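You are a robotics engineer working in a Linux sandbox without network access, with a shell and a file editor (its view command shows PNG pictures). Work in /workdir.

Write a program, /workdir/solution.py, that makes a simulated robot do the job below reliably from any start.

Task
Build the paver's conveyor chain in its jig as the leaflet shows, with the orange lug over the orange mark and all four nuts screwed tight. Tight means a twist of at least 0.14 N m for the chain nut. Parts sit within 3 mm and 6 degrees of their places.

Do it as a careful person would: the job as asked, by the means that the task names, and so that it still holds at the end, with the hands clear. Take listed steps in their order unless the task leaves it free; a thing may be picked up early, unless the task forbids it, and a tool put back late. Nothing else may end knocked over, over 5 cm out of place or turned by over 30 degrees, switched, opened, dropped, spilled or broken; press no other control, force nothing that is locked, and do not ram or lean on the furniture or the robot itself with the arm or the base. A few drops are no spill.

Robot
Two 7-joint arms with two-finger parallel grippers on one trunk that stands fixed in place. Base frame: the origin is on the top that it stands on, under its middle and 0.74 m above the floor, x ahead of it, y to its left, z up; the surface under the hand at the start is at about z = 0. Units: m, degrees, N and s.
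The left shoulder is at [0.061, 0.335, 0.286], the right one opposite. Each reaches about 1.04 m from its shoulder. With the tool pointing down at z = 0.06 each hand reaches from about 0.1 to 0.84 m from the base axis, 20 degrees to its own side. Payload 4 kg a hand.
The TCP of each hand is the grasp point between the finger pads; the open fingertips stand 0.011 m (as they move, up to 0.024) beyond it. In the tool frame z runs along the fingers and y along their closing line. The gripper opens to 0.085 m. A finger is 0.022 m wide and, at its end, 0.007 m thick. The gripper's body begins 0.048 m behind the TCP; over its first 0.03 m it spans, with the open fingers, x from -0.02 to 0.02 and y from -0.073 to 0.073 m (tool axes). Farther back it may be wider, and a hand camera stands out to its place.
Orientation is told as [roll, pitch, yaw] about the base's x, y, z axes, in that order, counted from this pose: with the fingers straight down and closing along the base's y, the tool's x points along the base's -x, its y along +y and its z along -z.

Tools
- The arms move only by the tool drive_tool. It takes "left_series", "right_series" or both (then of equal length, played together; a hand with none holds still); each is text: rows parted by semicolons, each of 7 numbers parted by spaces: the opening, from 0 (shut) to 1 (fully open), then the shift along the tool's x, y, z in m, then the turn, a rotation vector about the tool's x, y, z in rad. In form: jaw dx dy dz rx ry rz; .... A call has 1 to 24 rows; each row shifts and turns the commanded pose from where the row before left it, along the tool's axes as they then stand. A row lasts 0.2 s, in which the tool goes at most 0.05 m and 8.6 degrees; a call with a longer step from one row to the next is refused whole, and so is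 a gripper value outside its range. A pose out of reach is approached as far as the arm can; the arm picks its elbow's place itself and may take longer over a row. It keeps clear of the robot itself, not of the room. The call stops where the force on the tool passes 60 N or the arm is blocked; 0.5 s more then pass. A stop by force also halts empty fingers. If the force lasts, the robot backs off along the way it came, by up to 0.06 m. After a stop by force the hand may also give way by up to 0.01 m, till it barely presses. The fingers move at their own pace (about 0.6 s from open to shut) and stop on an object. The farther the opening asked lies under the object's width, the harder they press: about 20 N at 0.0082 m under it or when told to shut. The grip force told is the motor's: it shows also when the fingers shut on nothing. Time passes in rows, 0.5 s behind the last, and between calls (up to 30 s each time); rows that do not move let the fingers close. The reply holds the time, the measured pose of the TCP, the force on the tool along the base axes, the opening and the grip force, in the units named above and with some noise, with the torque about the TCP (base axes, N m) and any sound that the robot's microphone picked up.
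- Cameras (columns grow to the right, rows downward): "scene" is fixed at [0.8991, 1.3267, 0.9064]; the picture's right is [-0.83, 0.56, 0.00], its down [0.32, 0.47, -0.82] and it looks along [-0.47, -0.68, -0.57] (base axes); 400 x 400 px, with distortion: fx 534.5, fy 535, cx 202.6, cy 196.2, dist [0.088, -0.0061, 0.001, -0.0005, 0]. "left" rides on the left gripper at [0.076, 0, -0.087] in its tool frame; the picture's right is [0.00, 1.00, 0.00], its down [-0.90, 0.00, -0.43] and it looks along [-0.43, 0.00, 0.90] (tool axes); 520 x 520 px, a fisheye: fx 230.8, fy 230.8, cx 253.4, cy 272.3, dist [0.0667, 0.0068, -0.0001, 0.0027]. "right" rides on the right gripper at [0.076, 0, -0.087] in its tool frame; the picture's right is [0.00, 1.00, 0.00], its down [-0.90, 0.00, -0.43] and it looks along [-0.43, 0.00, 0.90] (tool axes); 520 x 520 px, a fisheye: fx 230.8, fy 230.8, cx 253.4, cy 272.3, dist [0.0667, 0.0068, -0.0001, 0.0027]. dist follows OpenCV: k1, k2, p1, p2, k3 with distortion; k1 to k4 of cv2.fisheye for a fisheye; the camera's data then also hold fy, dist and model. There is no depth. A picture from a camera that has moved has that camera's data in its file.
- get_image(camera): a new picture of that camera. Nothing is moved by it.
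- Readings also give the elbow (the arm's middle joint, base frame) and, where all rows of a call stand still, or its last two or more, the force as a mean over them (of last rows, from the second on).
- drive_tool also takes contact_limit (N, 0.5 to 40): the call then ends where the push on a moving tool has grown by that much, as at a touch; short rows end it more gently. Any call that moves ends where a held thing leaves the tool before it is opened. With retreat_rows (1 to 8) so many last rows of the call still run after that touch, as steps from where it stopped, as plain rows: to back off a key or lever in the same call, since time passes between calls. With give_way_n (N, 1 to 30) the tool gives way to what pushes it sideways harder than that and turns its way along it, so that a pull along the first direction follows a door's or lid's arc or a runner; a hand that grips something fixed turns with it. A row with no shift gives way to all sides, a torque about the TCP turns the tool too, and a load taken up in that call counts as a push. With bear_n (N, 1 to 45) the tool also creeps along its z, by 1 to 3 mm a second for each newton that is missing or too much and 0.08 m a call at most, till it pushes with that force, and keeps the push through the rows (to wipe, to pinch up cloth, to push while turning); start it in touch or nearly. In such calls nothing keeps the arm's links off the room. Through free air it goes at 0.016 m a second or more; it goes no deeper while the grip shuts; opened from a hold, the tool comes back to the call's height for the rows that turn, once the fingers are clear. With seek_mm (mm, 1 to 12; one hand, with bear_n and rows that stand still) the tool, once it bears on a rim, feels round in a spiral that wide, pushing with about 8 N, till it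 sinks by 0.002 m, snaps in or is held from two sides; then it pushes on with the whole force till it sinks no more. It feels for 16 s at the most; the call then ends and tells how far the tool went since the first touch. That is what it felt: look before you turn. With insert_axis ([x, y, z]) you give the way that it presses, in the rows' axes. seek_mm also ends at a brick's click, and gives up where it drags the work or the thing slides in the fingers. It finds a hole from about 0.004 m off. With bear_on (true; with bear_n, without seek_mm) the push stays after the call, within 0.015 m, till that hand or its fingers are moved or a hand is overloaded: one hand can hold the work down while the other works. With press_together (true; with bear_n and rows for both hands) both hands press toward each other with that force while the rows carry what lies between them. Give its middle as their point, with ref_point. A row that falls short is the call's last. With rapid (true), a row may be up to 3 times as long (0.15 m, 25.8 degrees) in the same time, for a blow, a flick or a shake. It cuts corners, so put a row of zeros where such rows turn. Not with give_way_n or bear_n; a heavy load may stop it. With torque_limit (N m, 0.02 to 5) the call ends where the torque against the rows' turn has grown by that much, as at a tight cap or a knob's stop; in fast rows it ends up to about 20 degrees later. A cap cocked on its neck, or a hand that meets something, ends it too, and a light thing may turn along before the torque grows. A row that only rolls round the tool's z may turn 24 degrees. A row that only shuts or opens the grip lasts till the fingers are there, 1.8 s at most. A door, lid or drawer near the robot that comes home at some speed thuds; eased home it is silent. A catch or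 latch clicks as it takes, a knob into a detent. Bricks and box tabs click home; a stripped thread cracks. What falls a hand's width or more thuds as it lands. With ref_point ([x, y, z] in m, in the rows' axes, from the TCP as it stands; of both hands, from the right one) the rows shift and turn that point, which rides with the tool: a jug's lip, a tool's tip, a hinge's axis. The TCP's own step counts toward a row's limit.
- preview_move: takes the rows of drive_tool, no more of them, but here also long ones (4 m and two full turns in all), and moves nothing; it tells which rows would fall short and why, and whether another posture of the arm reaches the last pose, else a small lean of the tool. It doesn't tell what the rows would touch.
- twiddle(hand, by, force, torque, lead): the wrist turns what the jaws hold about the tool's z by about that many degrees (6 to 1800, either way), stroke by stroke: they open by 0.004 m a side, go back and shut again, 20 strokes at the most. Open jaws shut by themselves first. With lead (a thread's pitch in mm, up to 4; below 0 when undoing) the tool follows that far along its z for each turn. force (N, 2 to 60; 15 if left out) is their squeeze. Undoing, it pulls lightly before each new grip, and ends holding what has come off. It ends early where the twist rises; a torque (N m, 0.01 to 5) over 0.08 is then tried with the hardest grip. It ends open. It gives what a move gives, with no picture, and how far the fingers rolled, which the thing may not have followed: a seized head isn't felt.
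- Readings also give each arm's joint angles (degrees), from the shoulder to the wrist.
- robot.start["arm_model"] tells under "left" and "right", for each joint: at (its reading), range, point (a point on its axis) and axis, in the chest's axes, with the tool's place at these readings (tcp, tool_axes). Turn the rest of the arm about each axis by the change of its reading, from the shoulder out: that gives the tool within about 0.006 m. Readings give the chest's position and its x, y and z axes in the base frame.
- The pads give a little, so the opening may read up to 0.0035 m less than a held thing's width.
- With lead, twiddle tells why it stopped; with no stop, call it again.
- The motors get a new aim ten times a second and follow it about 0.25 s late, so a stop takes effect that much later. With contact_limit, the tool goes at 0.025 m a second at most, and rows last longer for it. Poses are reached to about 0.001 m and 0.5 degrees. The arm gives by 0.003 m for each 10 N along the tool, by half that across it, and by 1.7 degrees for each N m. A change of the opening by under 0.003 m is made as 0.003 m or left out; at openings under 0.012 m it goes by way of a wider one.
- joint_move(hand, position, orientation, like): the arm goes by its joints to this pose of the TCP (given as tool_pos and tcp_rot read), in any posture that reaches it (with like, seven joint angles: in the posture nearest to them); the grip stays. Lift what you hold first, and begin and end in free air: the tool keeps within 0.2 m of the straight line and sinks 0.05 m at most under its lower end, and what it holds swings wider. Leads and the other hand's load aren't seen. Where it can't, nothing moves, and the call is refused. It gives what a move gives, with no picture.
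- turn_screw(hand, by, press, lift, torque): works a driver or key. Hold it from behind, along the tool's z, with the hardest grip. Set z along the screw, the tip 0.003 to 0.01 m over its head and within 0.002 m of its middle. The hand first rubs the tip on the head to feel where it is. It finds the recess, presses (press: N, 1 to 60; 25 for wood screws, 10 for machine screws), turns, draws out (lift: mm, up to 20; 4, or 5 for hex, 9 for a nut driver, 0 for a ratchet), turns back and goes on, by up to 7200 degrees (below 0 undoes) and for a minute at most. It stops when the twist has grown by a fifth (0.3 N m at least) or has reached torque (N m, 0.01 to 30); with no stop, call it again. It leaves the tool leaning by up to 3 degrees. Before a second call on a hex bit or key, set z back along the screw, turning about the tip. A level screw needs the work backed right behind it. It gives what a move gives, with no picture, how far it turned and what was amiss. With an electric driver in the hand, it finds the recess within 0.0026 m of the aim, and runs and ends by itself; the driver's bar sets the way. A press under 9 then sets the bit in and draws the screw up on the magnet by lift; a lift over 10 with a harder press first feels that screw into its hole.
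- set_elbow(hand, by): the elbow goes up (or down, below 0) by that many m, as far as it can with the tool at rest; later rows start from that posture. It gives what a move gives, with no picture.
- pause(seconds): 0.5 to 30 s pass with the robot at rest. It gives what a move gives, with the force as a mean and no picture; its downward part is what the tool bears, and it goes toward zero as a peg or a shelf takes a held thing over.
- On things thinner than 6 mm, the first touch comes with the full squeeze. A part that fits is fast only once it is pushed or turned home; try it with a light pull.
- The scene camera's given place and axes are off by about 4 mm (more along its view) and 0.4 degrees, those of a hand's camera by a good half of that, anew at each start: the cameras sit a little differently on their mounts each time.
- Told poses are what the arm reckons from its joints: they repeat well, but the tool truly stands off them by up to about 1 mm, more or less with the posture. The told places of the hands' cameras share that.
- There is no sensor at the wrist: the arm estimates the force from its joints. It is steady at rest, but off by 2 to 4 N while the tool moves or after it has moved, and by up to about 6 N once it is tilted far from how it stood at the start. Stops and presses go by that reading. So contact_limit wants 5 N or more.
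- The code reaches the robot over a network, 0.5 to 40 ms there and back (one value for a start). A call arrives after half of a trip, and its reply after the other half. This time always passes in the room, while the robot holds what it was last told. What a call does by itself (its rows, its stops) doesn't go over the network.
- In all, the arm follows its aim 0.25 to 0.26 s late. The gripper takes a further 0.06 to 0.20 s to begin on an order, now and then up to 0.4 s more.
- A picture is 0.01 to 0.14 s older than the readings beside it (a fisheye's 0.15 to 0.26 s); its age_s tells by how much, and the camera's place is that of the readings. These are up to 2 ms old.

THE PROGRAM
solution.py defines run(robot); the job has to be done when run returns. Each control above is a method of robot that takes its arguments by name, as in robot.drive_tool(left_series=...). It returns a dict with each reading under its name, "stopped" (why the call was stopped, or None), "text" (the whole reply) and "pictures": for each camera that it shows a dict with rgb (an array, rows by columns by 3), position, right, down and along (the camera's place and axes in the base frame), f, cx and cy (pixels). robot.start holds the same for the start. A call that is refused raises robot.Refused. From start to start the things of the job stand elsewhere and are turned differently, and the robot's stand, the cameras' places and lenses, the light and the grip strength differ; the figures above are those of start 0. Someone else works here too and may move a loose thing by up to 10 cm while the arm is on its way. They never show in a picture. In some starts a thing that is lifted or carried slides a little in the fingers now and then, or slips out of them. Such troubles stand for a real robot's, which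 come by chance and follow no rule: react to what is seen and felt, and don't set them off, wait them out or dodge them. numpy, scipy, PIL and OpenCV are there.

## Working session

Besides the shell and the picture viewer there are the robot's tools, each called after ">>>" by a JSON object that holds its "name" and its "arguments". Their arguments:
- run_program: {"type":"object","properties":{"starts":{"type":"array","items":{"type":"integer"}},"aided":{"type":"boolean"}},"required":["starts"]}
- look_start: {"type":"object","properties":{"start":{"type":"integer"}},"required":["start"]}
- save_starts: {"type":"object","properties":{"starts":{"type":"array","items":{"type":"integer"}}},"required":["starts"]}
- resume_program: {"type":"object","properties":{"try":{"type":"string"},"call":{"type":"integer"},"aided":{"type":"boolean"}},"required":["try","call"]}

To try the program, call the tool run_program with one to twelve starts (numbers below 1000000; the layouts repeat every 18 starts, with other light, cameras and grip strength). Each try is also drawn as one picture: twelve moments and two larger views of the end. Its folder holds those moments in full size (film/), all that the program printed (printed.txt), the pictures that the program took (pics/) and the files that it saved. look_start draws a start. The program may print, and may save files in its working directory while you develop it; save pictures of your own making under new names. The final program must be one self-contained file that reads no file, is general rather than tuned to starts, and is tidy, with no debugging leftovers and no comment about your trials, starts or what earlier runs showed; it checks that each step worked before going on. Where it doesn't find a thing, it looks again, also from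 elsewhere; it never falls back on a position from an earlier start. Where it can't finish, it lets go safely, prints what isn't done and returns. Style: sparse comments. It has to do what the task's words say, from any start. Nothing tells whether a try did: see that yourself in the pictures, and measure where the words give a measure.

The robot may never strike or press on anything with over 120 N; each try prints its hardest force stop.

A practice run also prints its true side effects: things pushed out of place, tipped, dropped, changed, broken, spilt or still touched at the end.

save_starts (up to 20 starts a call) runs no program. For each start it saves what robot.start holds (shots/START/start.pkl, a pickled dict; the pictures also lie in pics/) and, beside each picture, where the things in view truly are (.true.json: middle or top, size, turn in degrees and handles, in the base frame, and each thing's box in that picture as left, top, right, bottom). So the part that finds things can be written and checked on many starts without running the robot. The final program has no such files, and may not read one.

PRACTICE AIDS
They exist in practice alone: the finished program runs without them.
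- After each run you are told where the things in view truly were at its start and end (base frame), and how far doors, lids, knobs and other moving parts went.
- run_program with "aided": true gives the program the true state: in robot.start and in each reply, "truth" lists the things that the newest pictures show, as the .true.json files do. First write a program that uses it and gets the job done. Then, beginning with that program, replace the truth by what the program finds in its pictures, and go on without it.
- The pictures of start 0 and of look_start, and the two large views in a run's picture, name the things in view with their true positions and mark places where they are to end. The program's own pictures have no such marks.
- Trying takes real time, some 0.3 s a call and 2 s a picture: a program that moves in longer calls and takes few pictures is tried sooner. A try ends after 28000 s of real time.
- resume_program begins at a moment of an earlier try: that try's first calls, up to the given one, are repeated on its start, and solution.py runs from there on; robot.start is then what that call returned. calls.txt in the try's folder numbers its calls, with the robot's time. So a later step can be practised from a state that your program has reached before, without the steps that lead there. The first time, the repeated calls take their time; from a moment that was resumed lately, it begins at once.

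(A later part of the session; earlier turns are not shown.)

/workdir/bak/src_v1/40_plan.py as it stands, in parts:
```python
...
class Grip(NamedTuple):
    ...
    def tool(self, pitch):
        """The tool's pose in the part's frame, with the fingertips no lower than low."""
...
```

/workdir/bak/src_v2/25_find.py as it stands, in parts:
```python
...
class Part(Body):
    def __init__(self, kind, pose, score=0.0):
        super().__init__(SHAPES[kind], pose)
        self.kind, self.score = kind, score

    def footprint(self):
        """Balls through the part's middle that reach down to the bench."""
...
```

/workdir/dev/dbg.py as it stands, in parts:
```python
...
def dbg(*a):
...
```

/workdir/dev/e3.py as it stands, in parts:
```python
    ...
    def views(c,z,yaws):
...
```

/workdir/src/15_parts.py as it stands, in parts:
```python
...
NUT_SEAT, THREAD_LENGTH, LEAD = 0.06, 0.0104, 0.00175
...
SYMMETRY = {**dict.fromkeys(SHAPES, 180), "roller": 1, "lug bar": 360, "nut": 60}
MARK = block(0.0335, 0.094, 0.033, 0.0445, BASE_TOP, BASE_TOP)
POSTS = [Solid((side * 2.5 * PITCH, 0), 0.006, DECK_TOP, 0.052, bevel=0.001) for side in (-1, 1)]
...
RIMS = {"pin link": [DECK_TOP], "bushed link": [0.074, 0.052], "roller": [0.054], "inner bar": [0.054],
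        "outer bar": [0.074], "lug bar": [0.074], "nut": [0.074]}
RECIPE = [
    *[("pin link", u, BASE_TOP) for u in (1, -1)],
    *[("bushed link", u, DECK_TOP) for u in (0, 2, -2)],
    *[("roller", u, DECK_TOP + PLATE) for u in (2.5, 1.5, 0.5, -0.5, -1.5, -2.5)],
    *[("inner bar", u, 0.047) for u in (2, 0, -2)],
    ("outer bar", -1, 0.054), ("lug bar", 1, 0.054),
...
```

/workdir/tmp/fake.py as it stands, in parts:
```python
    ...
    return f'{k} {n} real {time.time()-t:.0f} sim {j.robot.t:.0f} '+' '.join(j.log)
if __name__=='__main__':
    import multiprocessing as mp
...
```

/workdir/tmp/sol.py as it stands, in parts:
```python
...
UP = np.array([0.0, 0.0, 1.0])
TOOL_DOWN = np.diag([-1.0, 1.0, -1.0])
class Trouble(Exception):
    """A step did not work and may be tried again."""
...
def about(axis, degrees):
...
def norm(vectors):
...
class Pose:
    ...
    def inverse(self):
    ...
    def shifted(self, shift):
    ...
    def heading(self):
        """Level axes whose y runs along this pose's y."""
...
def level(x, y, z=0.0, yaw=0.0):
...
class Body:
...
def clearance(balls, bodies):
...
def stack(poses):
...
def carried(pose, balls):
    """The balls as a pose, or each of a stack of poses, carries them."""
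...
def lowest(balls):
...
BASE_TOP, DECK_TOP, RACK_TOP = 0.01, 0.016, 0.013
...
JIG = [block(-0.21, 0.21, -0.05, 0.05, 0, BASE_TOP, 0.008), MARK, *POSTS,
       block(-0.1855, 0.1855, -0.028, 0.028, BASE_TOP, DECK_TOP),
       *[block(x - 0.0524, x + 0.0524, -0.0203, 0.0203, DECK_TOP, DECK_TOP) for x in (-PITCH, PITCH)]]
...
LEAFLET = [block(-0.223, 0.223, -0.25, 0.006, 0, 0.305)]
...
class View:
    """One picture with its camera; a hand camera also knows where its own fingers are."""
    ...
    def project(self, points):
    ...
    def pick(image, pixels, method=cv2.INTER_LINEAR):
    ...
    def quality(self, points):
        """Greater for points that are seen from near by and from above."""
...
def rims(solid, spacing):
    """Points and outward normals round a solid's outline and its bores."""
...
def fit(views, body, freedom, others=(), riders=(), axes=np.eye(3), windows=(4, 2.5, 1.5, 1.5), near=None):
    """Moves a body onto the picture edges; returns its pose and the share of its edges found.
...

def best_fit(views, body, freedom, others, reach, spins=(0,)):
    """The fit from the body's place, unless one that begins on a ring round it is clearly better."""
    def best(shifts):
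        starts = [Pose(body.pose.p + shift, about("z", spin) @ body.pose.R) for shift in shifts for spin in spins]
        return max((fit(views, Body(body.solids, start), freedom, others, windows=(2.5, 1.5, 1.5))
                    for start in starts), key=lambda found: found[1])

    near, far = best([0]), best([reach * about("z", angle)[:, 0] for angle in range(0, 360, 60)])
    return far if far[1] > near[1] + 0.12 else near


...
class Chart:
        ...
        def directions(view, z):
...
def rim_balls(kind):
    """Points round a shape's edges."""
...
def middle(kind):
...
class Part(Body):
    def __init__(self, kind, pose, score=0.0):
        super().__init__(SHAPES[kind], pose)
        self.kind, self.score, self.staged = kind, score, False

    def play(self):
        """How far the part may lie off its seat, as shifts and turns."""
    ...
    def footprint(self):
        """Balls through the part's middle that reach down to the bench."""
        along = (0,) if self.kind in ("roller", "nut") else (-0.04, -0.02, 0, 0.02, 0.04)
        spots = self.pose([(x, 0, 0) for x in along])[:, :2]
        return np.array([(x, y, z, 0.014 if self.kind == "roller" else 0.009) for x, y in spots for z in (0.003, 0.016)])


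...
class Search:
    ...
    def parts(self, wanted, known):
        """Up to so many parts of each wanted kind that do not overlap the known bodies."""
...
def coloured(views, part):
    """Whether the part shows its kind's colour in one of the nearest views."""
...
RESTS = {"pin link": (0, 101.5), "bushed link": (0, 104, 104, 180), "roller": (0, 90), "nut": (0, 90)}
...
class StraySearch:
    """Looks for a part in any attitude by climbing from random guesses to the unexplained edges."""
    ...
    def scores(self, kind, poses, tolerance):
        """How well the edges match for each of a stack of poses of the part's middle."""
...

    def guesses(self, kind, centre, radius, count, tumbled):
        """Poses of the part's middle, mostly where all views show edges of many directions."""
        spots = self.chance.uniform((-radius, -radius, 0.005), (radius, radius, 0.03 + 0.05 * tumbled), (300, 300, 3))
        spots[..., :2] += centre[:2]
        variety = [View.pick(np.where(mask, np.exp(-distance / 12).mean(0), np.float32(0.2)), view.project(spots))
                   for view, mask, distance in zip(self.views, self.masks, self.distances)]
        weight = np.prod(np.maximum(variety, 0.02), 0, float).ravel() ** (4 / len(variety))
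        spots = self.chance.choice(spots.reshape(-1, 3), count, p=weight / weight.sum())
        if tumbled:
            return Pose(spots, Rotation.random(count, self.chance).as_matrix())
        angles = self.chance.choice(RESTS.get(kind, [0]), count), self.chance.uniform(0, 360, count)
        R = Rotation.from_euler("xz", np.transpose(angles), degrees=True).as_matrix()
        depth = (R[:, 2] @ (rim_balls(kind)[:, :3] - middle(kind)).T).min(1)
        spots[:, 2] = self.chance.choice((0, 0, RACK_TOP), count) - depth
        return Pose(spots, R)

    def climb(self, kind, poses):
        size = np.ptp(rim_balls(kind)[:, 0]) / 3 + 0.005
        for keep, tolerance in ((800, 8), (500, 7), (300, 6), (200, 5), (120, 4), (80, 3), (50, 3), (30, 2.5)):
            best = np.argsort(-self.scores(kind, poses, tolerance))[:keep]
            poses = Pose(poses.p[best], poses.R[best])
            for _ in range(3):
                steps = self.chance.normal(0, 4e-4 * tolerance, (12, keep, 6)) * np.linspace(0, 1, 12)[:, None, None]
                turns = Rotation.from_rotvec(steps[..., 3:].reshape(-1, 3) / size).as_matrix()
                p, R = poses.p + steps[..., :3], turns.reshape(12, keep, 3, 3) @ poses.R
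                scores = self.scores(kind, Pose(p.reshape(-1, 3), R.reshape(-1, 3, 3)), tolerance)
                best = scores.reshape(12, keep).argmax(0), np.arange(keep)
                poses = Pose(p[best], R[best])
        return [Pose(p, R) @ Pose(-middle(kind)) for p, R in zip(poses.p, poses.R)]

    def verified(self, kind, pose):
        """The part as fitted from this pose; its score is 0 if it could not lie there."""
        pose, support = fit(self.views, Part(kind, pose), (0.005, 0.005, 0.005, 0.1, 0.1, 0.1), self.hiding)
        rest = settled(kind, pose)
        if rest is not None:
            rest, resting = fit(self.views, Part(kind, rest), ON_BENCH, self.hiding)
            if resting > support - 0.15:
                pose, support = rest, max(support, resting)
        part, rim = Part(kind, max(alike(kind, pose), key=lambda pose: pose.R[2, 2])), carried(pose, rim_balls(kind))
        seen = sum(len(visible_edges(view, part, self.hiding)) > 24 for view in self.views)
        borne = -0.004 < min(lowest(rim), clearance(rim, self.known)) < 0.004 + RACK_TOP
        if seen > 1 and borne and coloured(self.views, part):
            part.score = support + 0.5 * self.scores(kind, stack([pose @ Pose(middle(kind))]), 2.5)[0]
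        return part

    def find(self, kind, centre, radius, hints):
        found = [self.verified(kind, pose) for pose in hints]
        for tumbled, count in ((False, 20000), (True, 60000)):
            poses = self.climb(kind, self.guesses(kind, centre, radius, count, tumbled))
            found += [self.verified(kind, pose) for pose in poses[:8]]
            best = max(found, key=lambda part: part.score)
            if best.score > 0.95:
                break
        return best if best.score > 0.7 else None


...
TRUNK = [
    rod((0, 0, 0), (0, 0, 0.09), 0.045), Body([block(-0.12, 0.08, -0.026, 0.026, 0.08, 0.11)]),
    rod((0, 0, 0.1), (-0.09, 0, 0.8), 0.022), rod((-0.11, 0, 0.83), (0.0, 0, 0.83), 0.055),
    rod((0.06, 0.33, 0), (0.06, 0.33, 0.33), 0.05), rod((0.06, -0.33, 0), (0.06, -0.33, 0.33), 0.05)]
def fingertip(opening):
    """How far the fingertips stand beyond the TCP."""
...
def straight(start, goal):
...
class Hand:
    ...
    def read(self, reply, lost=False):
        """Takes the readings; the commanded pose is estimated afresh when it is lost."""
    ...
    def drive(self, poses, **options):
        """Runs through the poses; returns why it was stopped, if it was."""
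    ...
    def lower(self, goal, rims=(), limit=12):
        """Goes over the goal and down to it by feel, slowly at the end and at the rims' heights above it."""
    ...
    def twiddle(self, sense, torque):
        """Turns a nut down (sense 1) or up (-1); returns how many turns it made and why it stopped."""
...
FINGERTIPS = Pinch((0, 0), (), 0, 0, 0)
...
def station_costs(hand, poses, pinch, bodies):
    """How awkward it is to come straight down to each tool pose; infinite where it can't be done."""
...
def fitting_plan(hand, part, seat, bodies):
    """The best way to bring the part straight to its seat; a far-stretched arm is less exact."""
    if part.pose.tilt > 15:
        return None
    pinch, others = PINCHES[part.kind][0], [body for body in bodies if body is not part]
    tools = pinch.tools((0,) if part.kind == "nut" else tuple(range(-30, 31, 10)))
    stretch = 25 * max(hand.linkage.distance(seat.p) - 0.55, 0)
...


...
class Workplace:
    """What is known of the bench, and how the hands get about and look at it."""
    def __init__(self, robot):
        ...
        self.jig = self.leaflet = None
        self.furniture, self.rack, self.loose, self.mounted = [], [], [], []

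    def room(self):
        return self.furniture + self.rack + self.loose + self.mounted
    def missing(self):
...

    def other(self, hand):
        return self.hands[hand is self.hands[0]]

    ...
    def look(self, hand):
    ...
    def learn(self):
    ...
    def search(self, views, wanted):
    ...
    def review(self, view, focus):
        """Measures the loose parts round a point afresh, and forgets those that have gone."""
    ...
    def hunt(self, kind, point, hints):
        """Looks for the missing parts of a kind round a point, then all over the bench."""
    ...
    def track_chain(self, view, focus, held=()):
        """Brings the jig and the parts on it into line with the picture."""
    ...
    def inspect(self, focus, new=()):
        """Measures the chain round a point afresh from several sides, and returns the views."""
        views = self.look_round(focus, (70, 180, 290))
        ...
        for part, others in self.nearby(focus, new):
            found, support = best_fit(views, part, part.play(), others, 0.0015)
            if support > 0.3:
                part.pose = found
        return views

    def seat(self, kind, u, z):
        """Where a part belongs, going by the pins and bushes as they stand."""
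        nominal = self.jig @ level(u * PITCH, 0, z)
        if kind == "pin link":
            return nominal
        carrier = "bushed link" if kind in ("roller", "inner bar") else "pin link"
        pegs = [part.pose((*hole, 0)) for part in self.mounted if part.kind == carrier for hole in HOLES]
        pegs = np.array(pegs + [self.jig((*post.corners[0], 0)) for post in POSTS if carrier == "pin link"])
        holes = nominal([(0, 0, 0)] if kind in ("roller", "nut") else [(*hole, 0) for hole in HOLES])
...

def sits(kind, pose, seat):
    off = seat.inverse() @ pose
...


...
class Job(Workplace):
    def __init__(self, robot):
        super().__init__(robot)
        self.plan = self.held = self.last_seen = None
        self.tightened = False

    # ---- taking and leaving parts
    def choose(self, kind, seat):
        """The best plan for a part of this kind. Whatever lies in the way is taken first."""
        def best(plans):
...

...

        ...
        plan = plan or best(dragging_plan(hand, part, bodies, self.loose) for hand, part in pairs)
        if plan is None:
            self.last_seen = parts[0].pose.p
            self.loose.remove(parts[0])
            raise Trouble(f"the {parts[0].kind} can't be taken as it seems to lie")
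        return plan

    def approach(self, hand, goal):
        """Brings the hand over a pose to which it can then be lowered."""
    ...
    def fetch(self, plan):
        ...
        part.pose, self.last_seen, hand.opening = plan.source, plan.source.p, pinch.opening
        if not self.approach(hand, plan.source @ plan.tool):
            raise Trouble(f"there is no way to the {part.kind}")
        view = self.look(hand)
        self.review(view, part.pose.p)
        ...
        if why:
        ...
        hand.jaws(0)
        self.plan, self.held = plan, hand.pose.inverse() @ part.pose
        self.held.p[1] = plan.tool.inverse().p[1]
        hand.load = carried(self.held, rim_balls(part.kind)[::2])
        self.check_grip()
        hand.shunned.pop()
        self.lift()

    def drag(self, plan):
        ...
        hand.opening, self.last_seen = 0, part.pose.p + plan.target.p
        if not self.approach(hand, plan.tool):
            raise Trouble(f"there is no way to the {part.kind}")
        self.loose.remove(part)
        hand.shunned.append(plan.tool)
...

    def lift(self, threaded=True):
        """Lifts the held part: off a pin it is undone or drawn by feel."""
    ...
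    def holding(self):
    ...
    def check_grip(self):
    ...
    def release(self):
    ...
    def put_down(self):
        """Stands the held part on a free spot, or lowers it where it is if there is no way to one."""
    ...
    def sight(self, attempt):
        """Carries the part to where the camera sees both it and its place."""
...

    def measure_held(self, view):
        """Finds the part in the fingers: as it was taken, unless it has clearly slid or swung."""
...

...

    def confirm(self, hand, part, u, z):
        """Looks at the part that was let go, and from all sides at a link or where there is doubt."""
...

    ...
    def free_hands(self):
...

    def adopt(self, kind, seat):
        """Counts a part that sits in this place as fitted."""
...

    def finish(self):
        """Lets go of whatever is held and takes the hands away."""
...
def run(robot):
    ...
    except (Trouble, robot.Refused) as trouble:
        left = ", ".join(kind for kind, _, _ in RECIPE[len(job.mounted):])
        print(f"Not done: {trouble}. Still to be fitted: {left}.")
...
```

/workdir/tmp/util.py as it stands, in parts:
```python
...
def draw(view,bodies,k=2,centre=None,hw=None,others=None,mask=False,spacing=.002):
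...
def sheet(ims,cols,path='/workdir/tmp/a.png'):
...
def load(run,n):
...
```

```bash
cd /workdir && cp -r src bak/src_v4 && python - <<'P'
import re
def sub(path, old, new):
    s=open(path).read()
    assert s.count(old)==1,(path,old[:60],s.count(old))
    open(path,'w').write(s.replace(old,new))
J='src/50_job.py'
sub('src/15_parts.py','''MARK = block''','''ROUND = ("roller", "nut")
MARK = block''')
for f in ('src/25_find.py',J):
    s=open(f).read().replace('in ("roller", "nut")','in ROUND');open(f,'w').write(s)
sub('src/25_find.py','''        self.kind, self.score, self.staged = kind, score, False
''','''        self.kind, self.score = kind, score
        self.staged, self.misses, self.step = False, 0, None
''')
sub('src/40_plan.py','if part.pose.tilt > 15:\n        return None','if part.pose.tilt > 5:\n        return None')
sub('src/40_plan.py','tuple(range(-30, 31, 10))','(-20, -10, 0, 10, 20)')

sub(J,'''        self.furniture, self.rack, self.loose, self.mounted = [], [], [], []
''','''        self.furniture, self.rack, self.loose, self.mounted = [], [], [], []
        self.last_seen, self.doubted = None, []
''')
sub(J,'''    def other(self, hand):
''','''    def remaining(self):
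        return [step for step in RECIPE if all(part.step != step for part in self.mounted)]

    def other(self, hand):
''')
sub(J,'''            found, support = best_fit(views, part, part.play(), others, 0.0015)
            if support > 0.3:
                part.pose = found
        return views
''','''            found, support = best_fit(views, part, part.play(), others, 0.0015)
            if support > 0.3:
                part.pose = found
            if support < 0.5 and len(views) > 2 and self.uncovered(part):
                self.mounted.remove(part)
                self.last_seen = part.pose.p
        return views

    def uncovered(self, part):
        """Whether a fitted part could be taken off again as it is."""
        kind, u, z = part.step
        return kind != "nut" and not any(abs(other.step[1] - u) <= 1 and other.step[2] > z for other in self.mounted)
''')
sub(J,'''        """Measures the chain round a point afresh from several sides, and returns the views."""''',
'''        """Measures the chain round a point from several sides; what isn't seen counts as lost."""''')
sub(J,'''        self.plan = self.held = self.last_seen = None
        self.tightened = False
''','''        self.plan = self.held = self.tightened = None
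''')
sub(J,'''        if plan is None:
            self.last_seen = parts[0].pose.p
            self.loose.remove(parts[0])
            raise Trouble(f"the {parts[0].kind} can't be taken as it seems to lie")
        return plan
''','''        if plan is None or plan.part.misses > 3:
            part = plan.part if plan else parts[0]
            self.last_seen = part.pose.p
            self.doubted.append(part.pose.p)
            self.loose.remove(part)
            raise Trouble(f"the {part.kind} can't be taken as it seems to lie")
        return plan
''')
sub(J,'''        if not self.approach(hand, plan.source @ plan.tool):
            raise''','''        if not self.approach(hand, plan.source @ plan.tool):
            part.misses += 1
            raise''')
sub(J,'''        if not self.approach(hand, plan.tool):
            raise''','''        if not self.approach(hand, plan.tool):
            part.misses += 1
            raise''')
sub(J,'''        self.plan, self.held = plan, hand.pose.inverse() @ part.pose
        self.held.p[1] = plan.tool.inverse().p[1]
        hand.load = carried(self.held, rim_balls(part.kind)[::2])
        self.check_grip()
        hand.shunned.pop()
        self.lift()
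''','''        self.plan, held = plan, hand.pose.inverse() @ part.pose
        held.p[1] = plan.tool.inverse().p[1]
        self.hold(held)
        self.check_grip()
        hand.shunned.pop()
        if part.kind in ROUND and plan.target is not None:
            self.measure_taken(self.look(hand))
        self.lift()

    def hold(self, pose):
        self.held = pose
        self.plan.hand.load = carried(pose, rim_balls(self.plan.part.kind)[::2])
''')
s=open(J).read()
a=s.index('    def measure_held(self, view):');b=s.index('    def confirm(self')
s=s[:a]+'''    def fit_held(self, view, starts, freedom, windows):
        """The best fit of the held part from these poses, with the freedom in level axes along the fingers."""
        return max((fit([view], Part(self.plan.part.kind, start), freedom, axes=view.tool.heading, windows=windows)
                    for start in starts), key=lambda found: found[1])

    def measure_taken(self, view):
        """Finds a round part in the shut fingers while it still stands, and so its height is known."""
        taken, freedom = view.tool @ self.held, (0.003, 0.001, 0, 0, 0, SPIN[self.plan.part.kind])
        aside = [taken.shifted(x * view.tool.heading[:, 0]) for x in (-0.004, -0.002, 0.002, 0.004)]
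        pose, support = favoured(*(self.fit_held(view, starts, freedom, (4, 2, 1.5, 1.5))
                                   for starts in ([taken], aside)))
        if support > 0.4:
            self.hold(view.tool.inverse() @ pose)

    def measure_held(self, view):
        """Finds the part in the fingers: as it was taken, unless it has clearly slid or swung."""
        self.check_grip()
        part, taken = self.plan.part, view.tool @ self.held
        spin = SPIN.get(part.kind, 0.02)
        if part.kind in ROUND:
            pose, support = self.fit_held(view, [taken.shifted(z * UP) for z in (0, -0.003, -0.006, 0.003)],
                                          (0, 0.001, 0.003, 0, 0, spin), (4, 2, 1.5, 1.5))
            if abs(pose.p[2] - taken.p[2]) < 0.0012:
                pose = pose.shifted((taken.p - pose.p) * UP)
            elif part.kind == "nut":
                self.hold(view.tool.inverse() @ pose)
                raise Trouble("the nut has slid in the fingers")
        else:
            pivot = view.tool @ Pose((fingertip(self.plan.pinch.width) - 0.004) * UP)
            slid = [pivot @ Pose((x, 0, z), about("y", pitch)) @ pivot.inverse() @ taken
                    for x in (-0.005, 0.005) for z in (0, 0.005) for pitch in (-20, -7, 7, 20)]
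            pose, support = favoured(
                self.fit_held(view, [taken], (0.003, 0.001, 0.0005, 0.005, 0.02, spin), (8, 4, 2, 1.5, 1.5)),
                self.fit_held(view, slid, (0.01, 0.001, 0.005, 0.005, 0.3, spin), (12, 8, 4, 2, 1.5, 1.5)))
        if support < 0.3:
            raise Trouble(f"the {part.kind} is not seen in the fingers")
        part.pose = pose
        self.hold(view.tool.inverse() @ pose)

    def mount(self, kind, u, z):
        plan, hand, part = self.plan, self.plan.hand, self.plan.part
        for attempt in range(2):
            view = self.sight(attempt)
            self.measure_held(view)
            self.track_chain(view, plan.target.p, [part])
            seat = self.seat(kind, u, z)
            spin = part.pose.yaw - seat.yaw
            seat = seat @ level(0, 0, 0, spin if kind in ROUND else 180 * round(spin / 180))
            goal = seat @ self.held.inverse()
            slanted = kind == "nut" and goal.tilt < 175
            if slanted or station_costs(hand, [goal], plan.pinch, TRUNK + self.room())[0] == np.inf:
                raise Trouble(f"the {kind} can't be fitted as it is held")
            home = self.screw(hand, goal) if kind == "nut" else self.slide(hand, goal, np.array(RIMS[kind]) - z)
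            if home is not None:
                self.release()
                if not home:
                    raise Trouble(f"the {kind} may not have gone home")
                self.tightened = (kind, u, z)
                return self.confirm(hand, Part(kind, seat), u, z)
            self.check_grip()
            self.lift(threaded=False)
        hand.shunned.append(goal)
        self.put_down()
        self.inspect(seat.p)
        raise Trouble(f"the {kind} does not go on")

    def slide(self, hand, goal, rims):
        """Lowers the part over its pins or into its pocket. Tells if it went home; None if it missed."""
        def short():
            return hand.pose.p[2] - goal.p[2]

        if hand.lower(goal, rims) and self.holding():
            if short() > rims[-1] - 0.0035:
                return None
            if short() > 0.002:
                hand.drive(straight(hand.aim, Pose(hand.aim.p * (1, 1, 0) + goal.p * UP, hand.aim.R)),
                           contact_limit=15, give_way_n=3)
        return self.holding() and short() < 0.0025

    def screw(self, hand, goal):
        """Starts the nut on its thread and runs it down. Tells if it is tight; None if it missed the pin."""
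        hand.lower(goal.shifted(0.006 * UP), [0.008, 0.004], limit=6)
        (*axis, bottom), left = hand.pose(self.held.p), THREAD_LENGTH
        if not (-0.003 < bottom - NUT_SEAT - THREAD_LENGTH < 0.001 and self.holding()):
            return None
        for _ in range(6):
            turns, why = hand.twiddle(1, 0.25)
            left -= LEAD * turns
            if why:
                return "twist" in why and left < 0.001
            height = np.clip(hand.pose.p[2] - goal.p[2], 0.001, max(left, 0) + 0.002)
            hand.drive(straight(hand.aim, Pose((*axis, goal.p[2] + height), hand.pose.heading @ TOOL_DOWN)))
        return False

'''+s[b:]
a=s.index('    def adopt(self');b=s.index('    def finish(self')
s=s[:a]+'''    def adopt(self, step, seat):
        """Counts a part that sits in this step's place as fitted."""
        kind = step[0]
        for part in self.loose:
            if part.kind == kind and sits(kind, part.pose, seat) and (kind != "nut" or self.tightened == step):
                self.loose.remove(part)
                part.pose, part.step = level(*part.pose.p[:2], seat.p[2], part.pose.yaw), step
                self.mounted.append(part)
                return True
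        return False

    def advance(self, step):
        """Does the next thing that this step needs; False if its part is nowhere to be found."""
        self.free_hands()
        kind, seat = step[0], self.seat(*step)
        if self.adopt(step, seat):
            return True
        if kind in self.missing():
            return self.hunt(kind, self.last_seen, [seat])
        self.tightened = None
        plan = self.choose(kind, seat)
        if plan.pinch is FINGERTIPS:
            self.drag(plan)
        elif plan.target is None:
            self.fetch(plan)
            self.put_down()
        else:
            self.fetch(plan)
            self.mount(*step)
        return True

    def build(self):
        self.learn()
        self.last_seen, tries = self.jig.p, dict.fromkeys(RECIPE, 0)
        while self.remaining():
            step = self.remaining()[0]
            tries[step] += 1
            if tries[step] > 40:
                raise Trouble(f"the {step[0]} would not go on")
            try:
                if not self.advance(step):
                    break
            except (Trouble, self.robot.Refused) as trouble:
                print(f"Trying again: {trouble}.")
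        else:
            return
        raise Trouble(f"a {step[0]} is not to be found")

'''+s[b:]
s=s.replace('for kind, _, _ in RECIPE[len(job.mounted):])','for kind, _, _ in job.remaining())')
s=s.replace('''def sits(kind, pose, seat):''','''SPIN = {"roller": 0, "pin link": 0.1, "nut": 0.1}


def sits(kind, pose, seat):''')
open(J,'w').write(s)
sub('src/20_vision.py','''    near, far = best([0]), best([reach * about("z", angle)[:, 0] for angle in range(0, 360, 60)])
    return far if far[1] > near[1] + 0.12 else near
''','''    return favoured(best([0]), best([reach * about("z", angle)[:, 0] for angle in range(0, 360, 60)]))
''')
sub('src/20_vision.py','''def best_fit(views''','''def favoured(expected, other):
    """The expected fit, unless the other is clearly better."""
    return other if other[1] > expected[1] + 0.12 else expected


def best_fit(views''')
sub('src/20_vision.py','''"""The fit from the body's place, unless one that begins on a ring round it is clearly better."""''','''"""Fits from the body's place and from a ring round it."""''')
P
cat src/[0-9]*.py > tmp/sol.py; python -c "import sys;sys.path.insert(0,'tmp');import sol"; cat tmp/lg.sh; cat tmp/tr.py | head -30; cat tmp/ins2.py
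```

```text
#!/bin/bash
# lg.sh RUN FROMSTEP [TOSTEP]: the log without the fits
awk -v a="STEP $2 " -v b="STEP ${3:-99} " 'index($0,a){p=1} index($0,b){p=0} p' /workdir/runs/$1/dbg.txt | grep -v "     fit" | sed -e 's/; the commanded pose.*//' -e 's/the force on the tool changed by as much as was asked/touch/' -e "s/{'hand.*'by': \(-\?[0-9]*\),.*}/\1/" | uniq -f1 | cut -c1-${W:-190}
from util import *
import glob
NAME={'pin link':'pin link','bushed link':'bushed link','roller':'chain roller','inner bar':'inner side bar','outer bar':'outer side bar','lug bar':'slat lug bar','nut':'chain nut'}
def true(v,part,lim=.012):
    c=part.pose(middle(part.kind));T=[t for t in v.d['truth'] or [] if t['name']==NAME[part.kind] and norm(np.array(t['centre'])-c)<lim]
    if not T:return None
    t=min(T,key=lambda t:norm(np.array(t['centre'])-c));y=part.pose.yaw+wrap(t['yaw']-part.pose.yaw,SYMMETRY[part.kind]);R=about('z',y)
    return Pose(np.array(t['centre'])-R@middle(part.kind),R)
from util import *
import re,glob,collections
S=collections.defaultdict(list)
for run in sorted(sum((glob.glob(f'/workdir/runs/{b}*') for b in sys.argv[1:]),[])):
    run=run.split('/')[-1];L=open(f'/workdir/runs/{run}/dbg.txt').read().split('\n');cnt=collections.Counter()
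    for i,l in enumerate(L):
        if 'STEP' in l:step=int(re.search(r'STEP (\d+)',l)[1])
        if (l.endswith(' inspect') or 'HUNT' in l) and (step>4 or 'HUNT' in l):
            cnt[step]+=1
            if cnt[step]>2:continue
            ns=[]
            for m in L[i+1:i+14]:
                g=re.search(r'look (\d+)',m)
                if g:ns.append(int(g[1]))
                if ' fit ' in m or 'stray' in m:break
            if len(ns)<2:continue
            vs=[load(run,n) for n in ns];v=vs[-1];w=Workplace.__new__(Workplace);w.jig,w.loose,w.mounted=v.jig,v.loose,v.mounted
            focus=v.tool.p
            if not w.nearby(focus):continue
            try:
                for x in vs:x.camera=w.jig@w.jig_in(x,focus).inverse()@x.camera
            except Trouble:continue
            for part,others in w.nearby(focus):
                k=w.mounted.index(part);_,u,z=RECIPE[k]
                if any(abs(a-u)<=1 and b>z for _,a,b in RECIPE[:len(w.mounted)]):continue
                b,sb=best_fit(vs,part,part.play(),others,.0015)
                S[part.kind].append((round(sb,2),run[-2:],ns[0],k))
for k in S:print(k,len(S[k]),'median',np.median([s[0] for s in S[k]]),sorted(S[k])[:7])
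```

```bash
cd /workdir/tmp && time python ins2.py 018 016 2>&1 | tail -12
```

```text
pin link 2 median 0.735 [(0.61, '45', 32, 0), (0.86, '50', 50, 0)]
roller 24 median 0.885 [(0.29, '58', 82, 10), (0.3, '63', 89, 10), (0.38, '58', 76, 10), (0.46, '59', 76, 9), (0.81, '45', 103, 8), (0.81, '59', 76, 8), (0.84, '45', 99, 7)]
inner bar 11 median 0.62 [(0.2, '58', 275, 13), (0.22, '58', 272, 13), (0.6, '45', 134, 11), (0.61, '45', 131, 11), (0.62, '58', 272, 12), (0.62, '58', 275, 12), (0.83, '56', 89, 11)]
outer bar 5 median 0.74 [(0.62, '45', 153, 14), (0.72, '47', 163, 14), (0.74, '45', 145, 14), (0.82, '55', 93, 14), (0.84, '48', 125, 14)]
nut 10 median 0.575 [(0.5, '49', 116, 18), (0.56, '45', 145, 16), (0.56, '45', 153, 17), (0.56, '45', 159, 17), (0.56, '45', 159, 18), (0.59, '45', 159, 16), (0.59, '47', 163, 17)]
bushed link 9 median 0.88 [(0.84, '49', 70, 2), (0.84, '56', 60, 4), (0.86, '47', 85, 4), (0.88, '47', 60, 2), (0.88, '56', 56, 4), (0.89, '48', 80, 4), (0.89, '49', 70, 4)]
lug bar 1 median 0.73 [(0.73, '47', 151, 15)]
real	0m51.356s
user	0m50.934s
sys	0m0.285s
```

```bash
cd /workdir && grep -c "stray" runs/*/dbg.txt | grep -v ":0"; ls tmp/*.py; grep -h "stray" runs/016_start4[5-7]/dbg.txt | cut -c1-150 | head -20; python - <<'P'
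import pickle
for r in ('016_start45','014_start38','018_start59'):
    d=pickle.load(open(f'/workdir/runs/{r}/v060.pkl','rb'));print(r,d['truth'] is not None and len(d['truth']))
P
```

```text
runs/014_start36/dbg.txt:7
runs/014_start37/dbg.txt:4
runs/014_start39/dbg.txt:2
runs/014_start40/dbg.txt:2
runs/014_start41/dbg.txt:7
runs/014_start42/dbg.txt:7
runs/014_start44/dbg.txt:1
runs/016_start45/dbg.txt:16
runs/016_start46/dbg.txt:7
runs/016_start47/dbg.txt:21
runs/016_start48/dbg.txt:11
runs/016_start49/dbg.txt:7
runs/016_start50/dbg.txt:13
runs/017_start51/dbg.txt:1
runs/018_start53/dbg.txt:7
runs/018_start55/dbg.txt:1
runs/018_start56/dbg.txt:5
runs/018_start58/dbg.txt:22
runs/018_start59/dbg.txt:8
runs/018_start63/dbg.txt:11
tmp/bev.py
tmp/bev2.py
tmp/cal1.py
tmp/cal2.py
tmp/cam.py
tmp/col.py
tmp/drag1.py
tmp/drag2.py
tmp/fake.py
tmp/fp.py
tmp/held.py
tmp/heldset.py
tmp/heldstat.py
tmp/hs.py
tmp/hs2.py
tmp/ins1.py
tmp/ins2.py
tmp/k.py
tmp/lay.py
tmp/mh.py
tmp/ms1.py
tmp/peg1.py
tmp/peg2.py
tmp/prof.py
tmp/q.py
tmp/resume.py
tmp/s1.py
tmp/show.py
tmp/sol.py
tmp/sol_v3.py
tmp/t1.py
tmp/t10.py
tmp/t11.py
tmp/t12.py
tmp/t2.py
tmp/t3.py
tmp/t4.py
tmp/t5.py
tmp/t6.py
tmp/t7.py
tmp/t8.py
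tmp/t9.py
tmp/tr.py
tmp/util.py
tmp/v1.py
tmp/v2.py
 198.0    stray bushed link [409.  310.1 114.1] [32, 33, 34] (array([410.96, 390.17,   5.46]), 'tilt 7', 'score 0.88')
 347.3    stray roller [282.9 -49.6  28.5] [54, 55, 56] (array([338.73, -49.88,  -0.  ]), 'tilt 0', 'score 0.93')
 381.4    stray roller [356.2  41.2 117. ] [58, 59, 60] (array([303.09, -10.17,  -0.  ]), 'tilt 0', 'score 0.96')
 411.0    stray roller [375.7 127.2 116.7] [62, 63, 64] (array([327.78,  81.  ,  -0.  ]), 'tilt 0', 'score 0.94')
 466.4    stray roller [303.1 -10.5 118.2] [69, 70, 71] (array([302.82, -10.12,  -0.  ]), 'tilt 0', 'score 0.86')
 497.8    stray roller [303.6  -9.4 118.5] [73, 74, 75] (array([302.96,  -9.64,  -0.  ]), 'tilt 0', 'score 0.88')
 609.6    stray roller [315.6   9.2 117.8] [86, 87, 88] (array([318.77,   8.49,  -0.  ]), 'tilt 0', 'score 0.88')
 712.1    stray inner bar [303.3 190.1 116.1] [99, 100, 101] (array([271.1 , 221.09,   7.42]), 'tilt 12', 'score 1.02')
 743.5    stray inner bar [268.  224.1 125.4] [103, 104, 105] (array([270.98, 220.9 ,   7.65]), 'tilt 12', 'score 1.04')
 774.4    stray inner bar [222.6 201.9 116.2] [107, 108, 109] (array([179.07, 191.47,  10.36]), 'tilt 12', 'score 1.12')
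 807.9    stray inner bar [266.8 223.3 124.5] [111, 112, 113] (array([270.62, 221.05,   7.76]), 'tilt 11', 'score 1.03')
 889.7    stray outer bar [ 94.1 151.5 114.4] [121, 122, 123] (array([ 94.06, 151.68,  13.  ]), 'tilt 0', 'score 1.23')
 989.5    stray lug bar [388.4 267.2  83.4] [134, 135, 136] (array([394.53, 259.41,  62.35]), 'tilt 10', 'score 0.81')
1217.6    stray nut [320.4 290.6 117.3] [159, 160, 161] (array([256.16, 238.66,   9.5 ]), 'tilt 90', 'score 0.98')
1254.6    stray nut [290.56 259.07   9.5 ] [162, 163, 164] (array([276.96, 251.22,  -0.  ]), 'tilt 0', 'score 1.18')
1281.8    stray nut [276.3 251.1 116. ] [166, 167, 168] (array([275.76, 248.72,  -0.  ]), 'tilt 0', 'score 1.14')
 155.7    stray pin link [571.8 578.1 133.2] [26, 27, 28] (array([570.71, 577.63,  -0.  ]), 'tilt 0', 'score 1.12')
 371.6    stray roller [350.3   6.9 119.2] [57, 58, 59] (array([307.52, -41.27,  -0.  ]), 'tilt 0', 'score 1.05')
 424.6    stray roller [161.3  40.4 118.5] [64, 65, 66] (array([160.14,  41.15,  -0.  ]), 'tilt 0', 'score 0.99')
 535.9    stray roller [ 51.3 227.9 118.8] [77, 78, 79] (array([ 49.79, 230.4 ,  -0.  ]), 'tilt 0', 'score 0.84')
016_start45 16Traceback (most recent call last):
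  File "<stdin>", line 3, in <module>
KeyError: 'truth'
```

```bash
cd /workdir && python - <<'P'
def sub(path, old, new):
    s=open(path).read()
    assert s.count(old)==1,(path,old[:60],s.count(old))
    open(path,'w').write(s.replace(old,new))
S='src/27_stray.py'
s=open(S).read()
a=s.index('    def guesses(self');b=s.index('    def climb(self')
s=s[:a]+'''    def guesses(self, kind, centre, radius, count, askew):
        """Poses of the part's middle, mostly where all views show edges of many directions.

        They are attitudes of rest on the bench, or up to so many radians off these at any height.
        """
        spots = self.chance.uniform((-radius, -radius, 0.005), (radius, radius, 0.09 if askew else 0.03), (300, 300, 3))
        spots[..., :2] += centre[:2]
        reach = np.float32(12 if kind in ROUND else 30)
        variety = [View.pick(np.where(mask, np.exp(-distance / reach).mean(0), np.float32(0.2)), view.project(spots))
                   for view, mask, distance in zip(self.views, self.masks, self.distances)]
        weight = np.prod(np.maximum(variety, 0.02), 0, float).ravel() ** (reach / 3 / len(variety))
        spots = self.chance.choice(spots.reshape(-1, 3), count, p=weight / weight.sum())
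        rolls = self.chance.choice(RESTS.get(kind, [0]), count) + self.chance.normal(0, askew, count)
        angles = rolls, self.chance.normal(0, askew, count), self.chance.uniform(0, 360, count)
        R = Rotation.from_euler("xyz", np.transpose(angles), degrees=True).as_matrix()
        if not askew:
            depth = (R[:, 2] @ (rim_balls(kind)[:, :3] - middle(kind)).T).min(1)
            spots[:, 2] = self.chance.choice((0, 0, RACK_TOP), count) - depth
        return Pose(spots, R)

'''+s[b:]
s=s.replace("They are attitudes of rest on the bench, or up to so many radians off these at any height.","They are attitudes of rest on the bench, or about so many degrees off these at any height.")
open(S,'w').write(s)
sub(S,'''        for tumbled, count in ((False, 20000), (True, 60000)):
            poses = self.climb(kind, self.guesses(kind, centre, radius, count, tumbled))''','''        for askew, count in ((0, 20000), (15, 50000), (70, 60000)):
            poses = self.climb(kind, self.guesses(kind, centre, radius, count, askew))''')
sub(S,'''        borne = -0.004 < min(lowest(rim), clearance(rim, self.known)) < 0.004 + RACK_TOP
        if seen > 1 and borne and coloured(self.views, part):
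            part.score = support + 0.5 * self.scores(kind, stack([pose @ Pose(middle(kind))]), 2.5)[0]
''','''        gap = clearance(rim, self.known)
        if seen > 1 and -0.004 < min(lowest(rim), gap) < 0.004 + RACK_TOP and coloured(self.views, part):
            part.score = support + 0.5 * self.scores(kind, stack([pose @ Pose(middle(kind))]), 2.5)[0]
            part.score -= 0.3 * (rest is None and gap > 0.004 and part.pose.tilt > 25)
''')
P
cat src/[0-9]*.py > tmp/sol.py
cat > tmp/st.py <<'P'
from util import *
import re,glob
def cases(batches):
    for run in sorted(sum((glob.glob(f'/workdir/runs/{b}*') for b in batches),[])):
        for l in open(run+'/dbg.txt'):
            g=re.search(r'stray (\D+) \[([^\]]*)\] \[([^\]]*)\] (.*)',l)
            if g:
                f=re.search(r'array\(\[([^\]]*)\]\), .tilt (\d+)., .score ([\d.]+)',g[4])
                yield run.split('/')[-1],g[1],np.array(g[2].split(),float)/1e3,[int(n) for n in g[3].split(',')],f and (np.array(f[1].split(','),float)/1e3,int(f[2]),float(f[3]))
def find(run,kind,c,ns,drop=(),hints=[]):
    vs=[load(run,n) for n in ns];v=vs[-1];w=Workplace.__new__(Workplace);w.jig,w.loose=v.jig,v.loose
    w.mounted=[p for i,p in enumerate(v.mounted) if i not in drop];w.furniture=[Body(JIG,v.jig)]
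    leaf=v.d['leaflet'] and Body(LEAFLET,Pose(*v.d['leaflet']))
    w.review(max(vs,key=lambda view: view.quality(c*(1,1,0))),c)
    poses=[p.pose for p in w.search(vs,{kind:2})]+hints
    return StraySearch(vs,w.jig,w.loose+w.mounted,leaf).find(kind,c,.2,poses),vs
def say(p):return p and f'{p.pose(middle(p.kind))*1e3} tilt {p.pose.tilt:.0f} yaw {p.pose.yaw:.0f} score {p.score:.2f}'
if __name__=='__main__':
    C=list(cases(sys.argv[2:]));k,m=map(int,sys.argv[1].split('/'))
    for run,kind,c,ns,f in C[k::m]:
        t=time.time();p,_=find(run,kind,c,ns)
        same=(p is None)==(f is None) and (p is None or norm(p.pose.p-f[0])<.012)
        print('same' if same else 'DIFF',run[-6:],kind,ns[0],f and (f[0]*1e3,*f[1:]),'->',say(p),f'{time.time()-t:.0f}s',flush=True)
P
cd tmp; cat > s2.py <<'P'
from st import *
for run,kind,c,ns,f in cases(['018_start59']):
    t=time.time();print(kind,ns,f,'->',say(find(run,kind,c,ns)[0]),round(time.time()-t))
P
OMP_NUM_THREADS=1 python s2.py
```

```text
inner bar [69, 70, 71] (array([0.23, 0.28, 0.01]), 0, 1.12) -> [229.82 283.91  16.  ] tilt 0 yaw 133 score 1.12 4
inner bar [76, 77, 78] None -> [280.98 147.61  76.25] tilt 0 yaw 23 score 1.05 5
inner bar [79, 80, 81] None -> [281.82 147.83  77.34] tilt 1 yaw 23 score 1.03 5
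inner bar [82, 83, 84] None -> None 7
inner bar [85, 86, 87] None -> [283.02 146.81  74.94] tilt 2 yaw -157 score 1.00 5
inner bar [88, 89, 90] None -> None 7
inner bar [91, 92, 93] (array([ 0.18, -0.31,  0.04]), 57, 1.02) -> None 6
inner bar [97, 98, 99] (array([ 0.11, -0.47,  0.04]), 49, 0.88) -> None 6
```

```bash
cd /workdir/tmp; export OMP_NUM_THREADS=1 OPENBLAS_NUM_THREADS=1; (python st.py 0/2 016 017 018 > st0.txt 2>&1 &  python st.py 1/2 016 017 018 > st1.txt 2>&1; wait); cat st0.txt st1.txt | grep -c same; cat st0.txt st1.txt | grep -v ^same | sort | cut -c1-170
```

```text
102
DIFF tart45 lug bar 134 (array([394.53, 259.41,  62.35]), 10, 0.81) -> None 9s
DIFF tart58 outer bar 275 (array([305.45, 168.99,  57.03]), 7, 0.91) -> [284.48 112.94  43.79] tilt 17 yaw -87 score 0.75 7s
DIFF tart58 outer bar 284 (array([305.72, 168.85,  57.03]), 6, 0.86) -> [281.65 113.78  36.46] tilt 22 yaw 98 score 0.71 8s
DIFF tart58 outer bar 293 (array([305.73, 168.86,  57.05]), 6, 0.86) -> [285.05 112.87  44.79] tilt 18 yaw -88 score 0.72 8s
DIFF tart58 outer bar 302 (array([305.85, 169.3 ,  57.51]), 7, 0.92) -> [284.64 113.69  40.88] tilt 14 yaw 94 score 0.79 8s
DIFF tart58 outer bar 311 (array([305.91, 169.15,  57.25]), 7, 0.88) -> [285.72 113.27  43.82] tilt 17 yaw 92 score 0.71 7s
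DIFF tart58 outer bar 320 (array([306.32, 169.19,  56.75]), 6, 0.88) -> [285.66 113.45  44.55] tilt 17 yaw 93 score 0.73 8s
DIFF tart58 outer bar 329 (array([306.03, 169.56,  56.8 ]), 6, 0.9) -> [285.66 113.9   42.72] tilt 15 yaw -86 score 0.72 8s
DIFF tart58 outer bar 338 (array([306.13, 169.43,  57.08]), 7, 0.9) -> [286.36 113.75  43.54] tilt 16 yaw 93 score 0.75 8s
DIFF tart58 outer bar 347 (array([306.38, 169.22,  57.07]), 7, 0.89) -> [286.01 114.1   42.06] tilt 14 yaw 95 score 0.74 8s
DIFF tart58 outer bar 356 (array([306.28, 169.4 ,  56.95]), 8, 0.9) -> [285.71 114.11  41.36] tilt 14 yaw 97 score 0.75 8s
DIFF tart58 outer bar 365 (array([306.13, 169.26,  56.86]), 6, 0.93) -> None 8s
DIFF tart58 outer bar 374 (array([306.45, 169.25,  56.86]), 7, 0.92) -> [286.48 113.91  41.56] tilt 14 yaw 98 score 0.72 8s
DIFF tart58 outer bar 383 (array([306.22, 169.52,  57.01]), 7, 0.92) -> [287.   113.43  44.36] tilt 17 yaw -83 score 0.72 8s
DIFF tart58 outer bar 392 (array([306.13, 169.62,  56.85]), 8, 0.92) -> [286.43 113.86  41.32] tilt 14 yaw 99 score 0.70 8s
DIFF tart58 outer bar 401 (array([306.23, 169.36,  56.92]), 7, 0.9) -> None 8s
DIFF tart58 outer bar 410 (array([306.36, 169.29,  57.24]), 7, 0.92) -> [287.99 113.5   44.55] tilt 18 yaw -82 score 0.70 8s
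DIFF tart58 outer bar 419 (array([306.11, 169.81,  56.87]), 7, 0.9) -> [283.41 114.83  31.6 ] tilt 17 yaw 105 score 0.71 8s
DIFF tart58 outer bar 428 (array([306.27, 169.46,  56.97]), 7, 0.92) -> [287.88 114.49  42.01] tilt 14 yaw 100 score 0.73 8s
DIFF tart58 outer bar 437 (array([306.54, 169.54,  56.85]), 8, 0.91) -> [287.47 114.12  40.38] tilt 14 yaw 101 score 0.75 8s
DIFF tart58 outer bar 446 (array([306.33, 169.46,  56.67]), 6, 0.9) -> [288.04 114.47  42.22] tilt 15 yaw 101 score 0.71 8s
DIFF tart59 inner bar 76 None -> [280.98 147.61  76.25] tilt 0 yaw 23 score 1.05 6s
DIFF tart59 inner bar 79 None -> [281.82 147.83  77.34] tilt 1 yaw 23 score 1.03 5s
DIFF tart59 inner bar 85 None -> [283.02 146.81  74.94] tilt 2 yaw -157 score 1.00 6s
DIFF tart59 inner bar 91 (array([ 182.42, -307.99,   37.35]), 57, 1.02) -> None 8s
DIFF tart59 inner bar 97 (array([ 111.65, -471.06,   44.27]), 49, 0.88) -> None 8s
DIFF tart63 inner bar 153 (array([205.23, 289.77,  12.72]), 57, 0.85) -> [255.29 149.06  41.04] tilt 34 yaw 176 score 0.92 10s
DIFF tart63 inner bar 170 (array([160.92, 248.3 ,  11.54]), 57, 0.89) -> [255.69 153.09  40.01] tilt 34 yaw 170 score 1.11 8s
```

```bash
cd /workdir/tmp; cat > s3.py <<'P'
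from st import *
ims=[]
for b,k,n in (('016_start45','lug bar',134),('018_start58','outer bar',275),('018_start63','inner bar',170)):
    for run,kind,c,ns,f in cases([b]):
        if kind==k and ns[0]==n:
            p,vs=find(run,kind,c,ns);print(say(p))
            print([ (t['name'],t['centre']) for t in vs[0].d['truth'] or [] if 'lug' in t['name']])
            for v in vs: ims.append(draw(v,[p] if p else [],2,f[0] if p is None else p.pose.p,100))
sheet(ims,3)
P
python s3.py
```

```text
None
[('slat lug bar', [0.388, 0.269, 0.067])]
[284.48 112.94  43.79] tilt 17 yaw -87 score 0.75
[]
[255.69 153.09  40.01] tilt 34 yaw 170 score 1.11
[]
```

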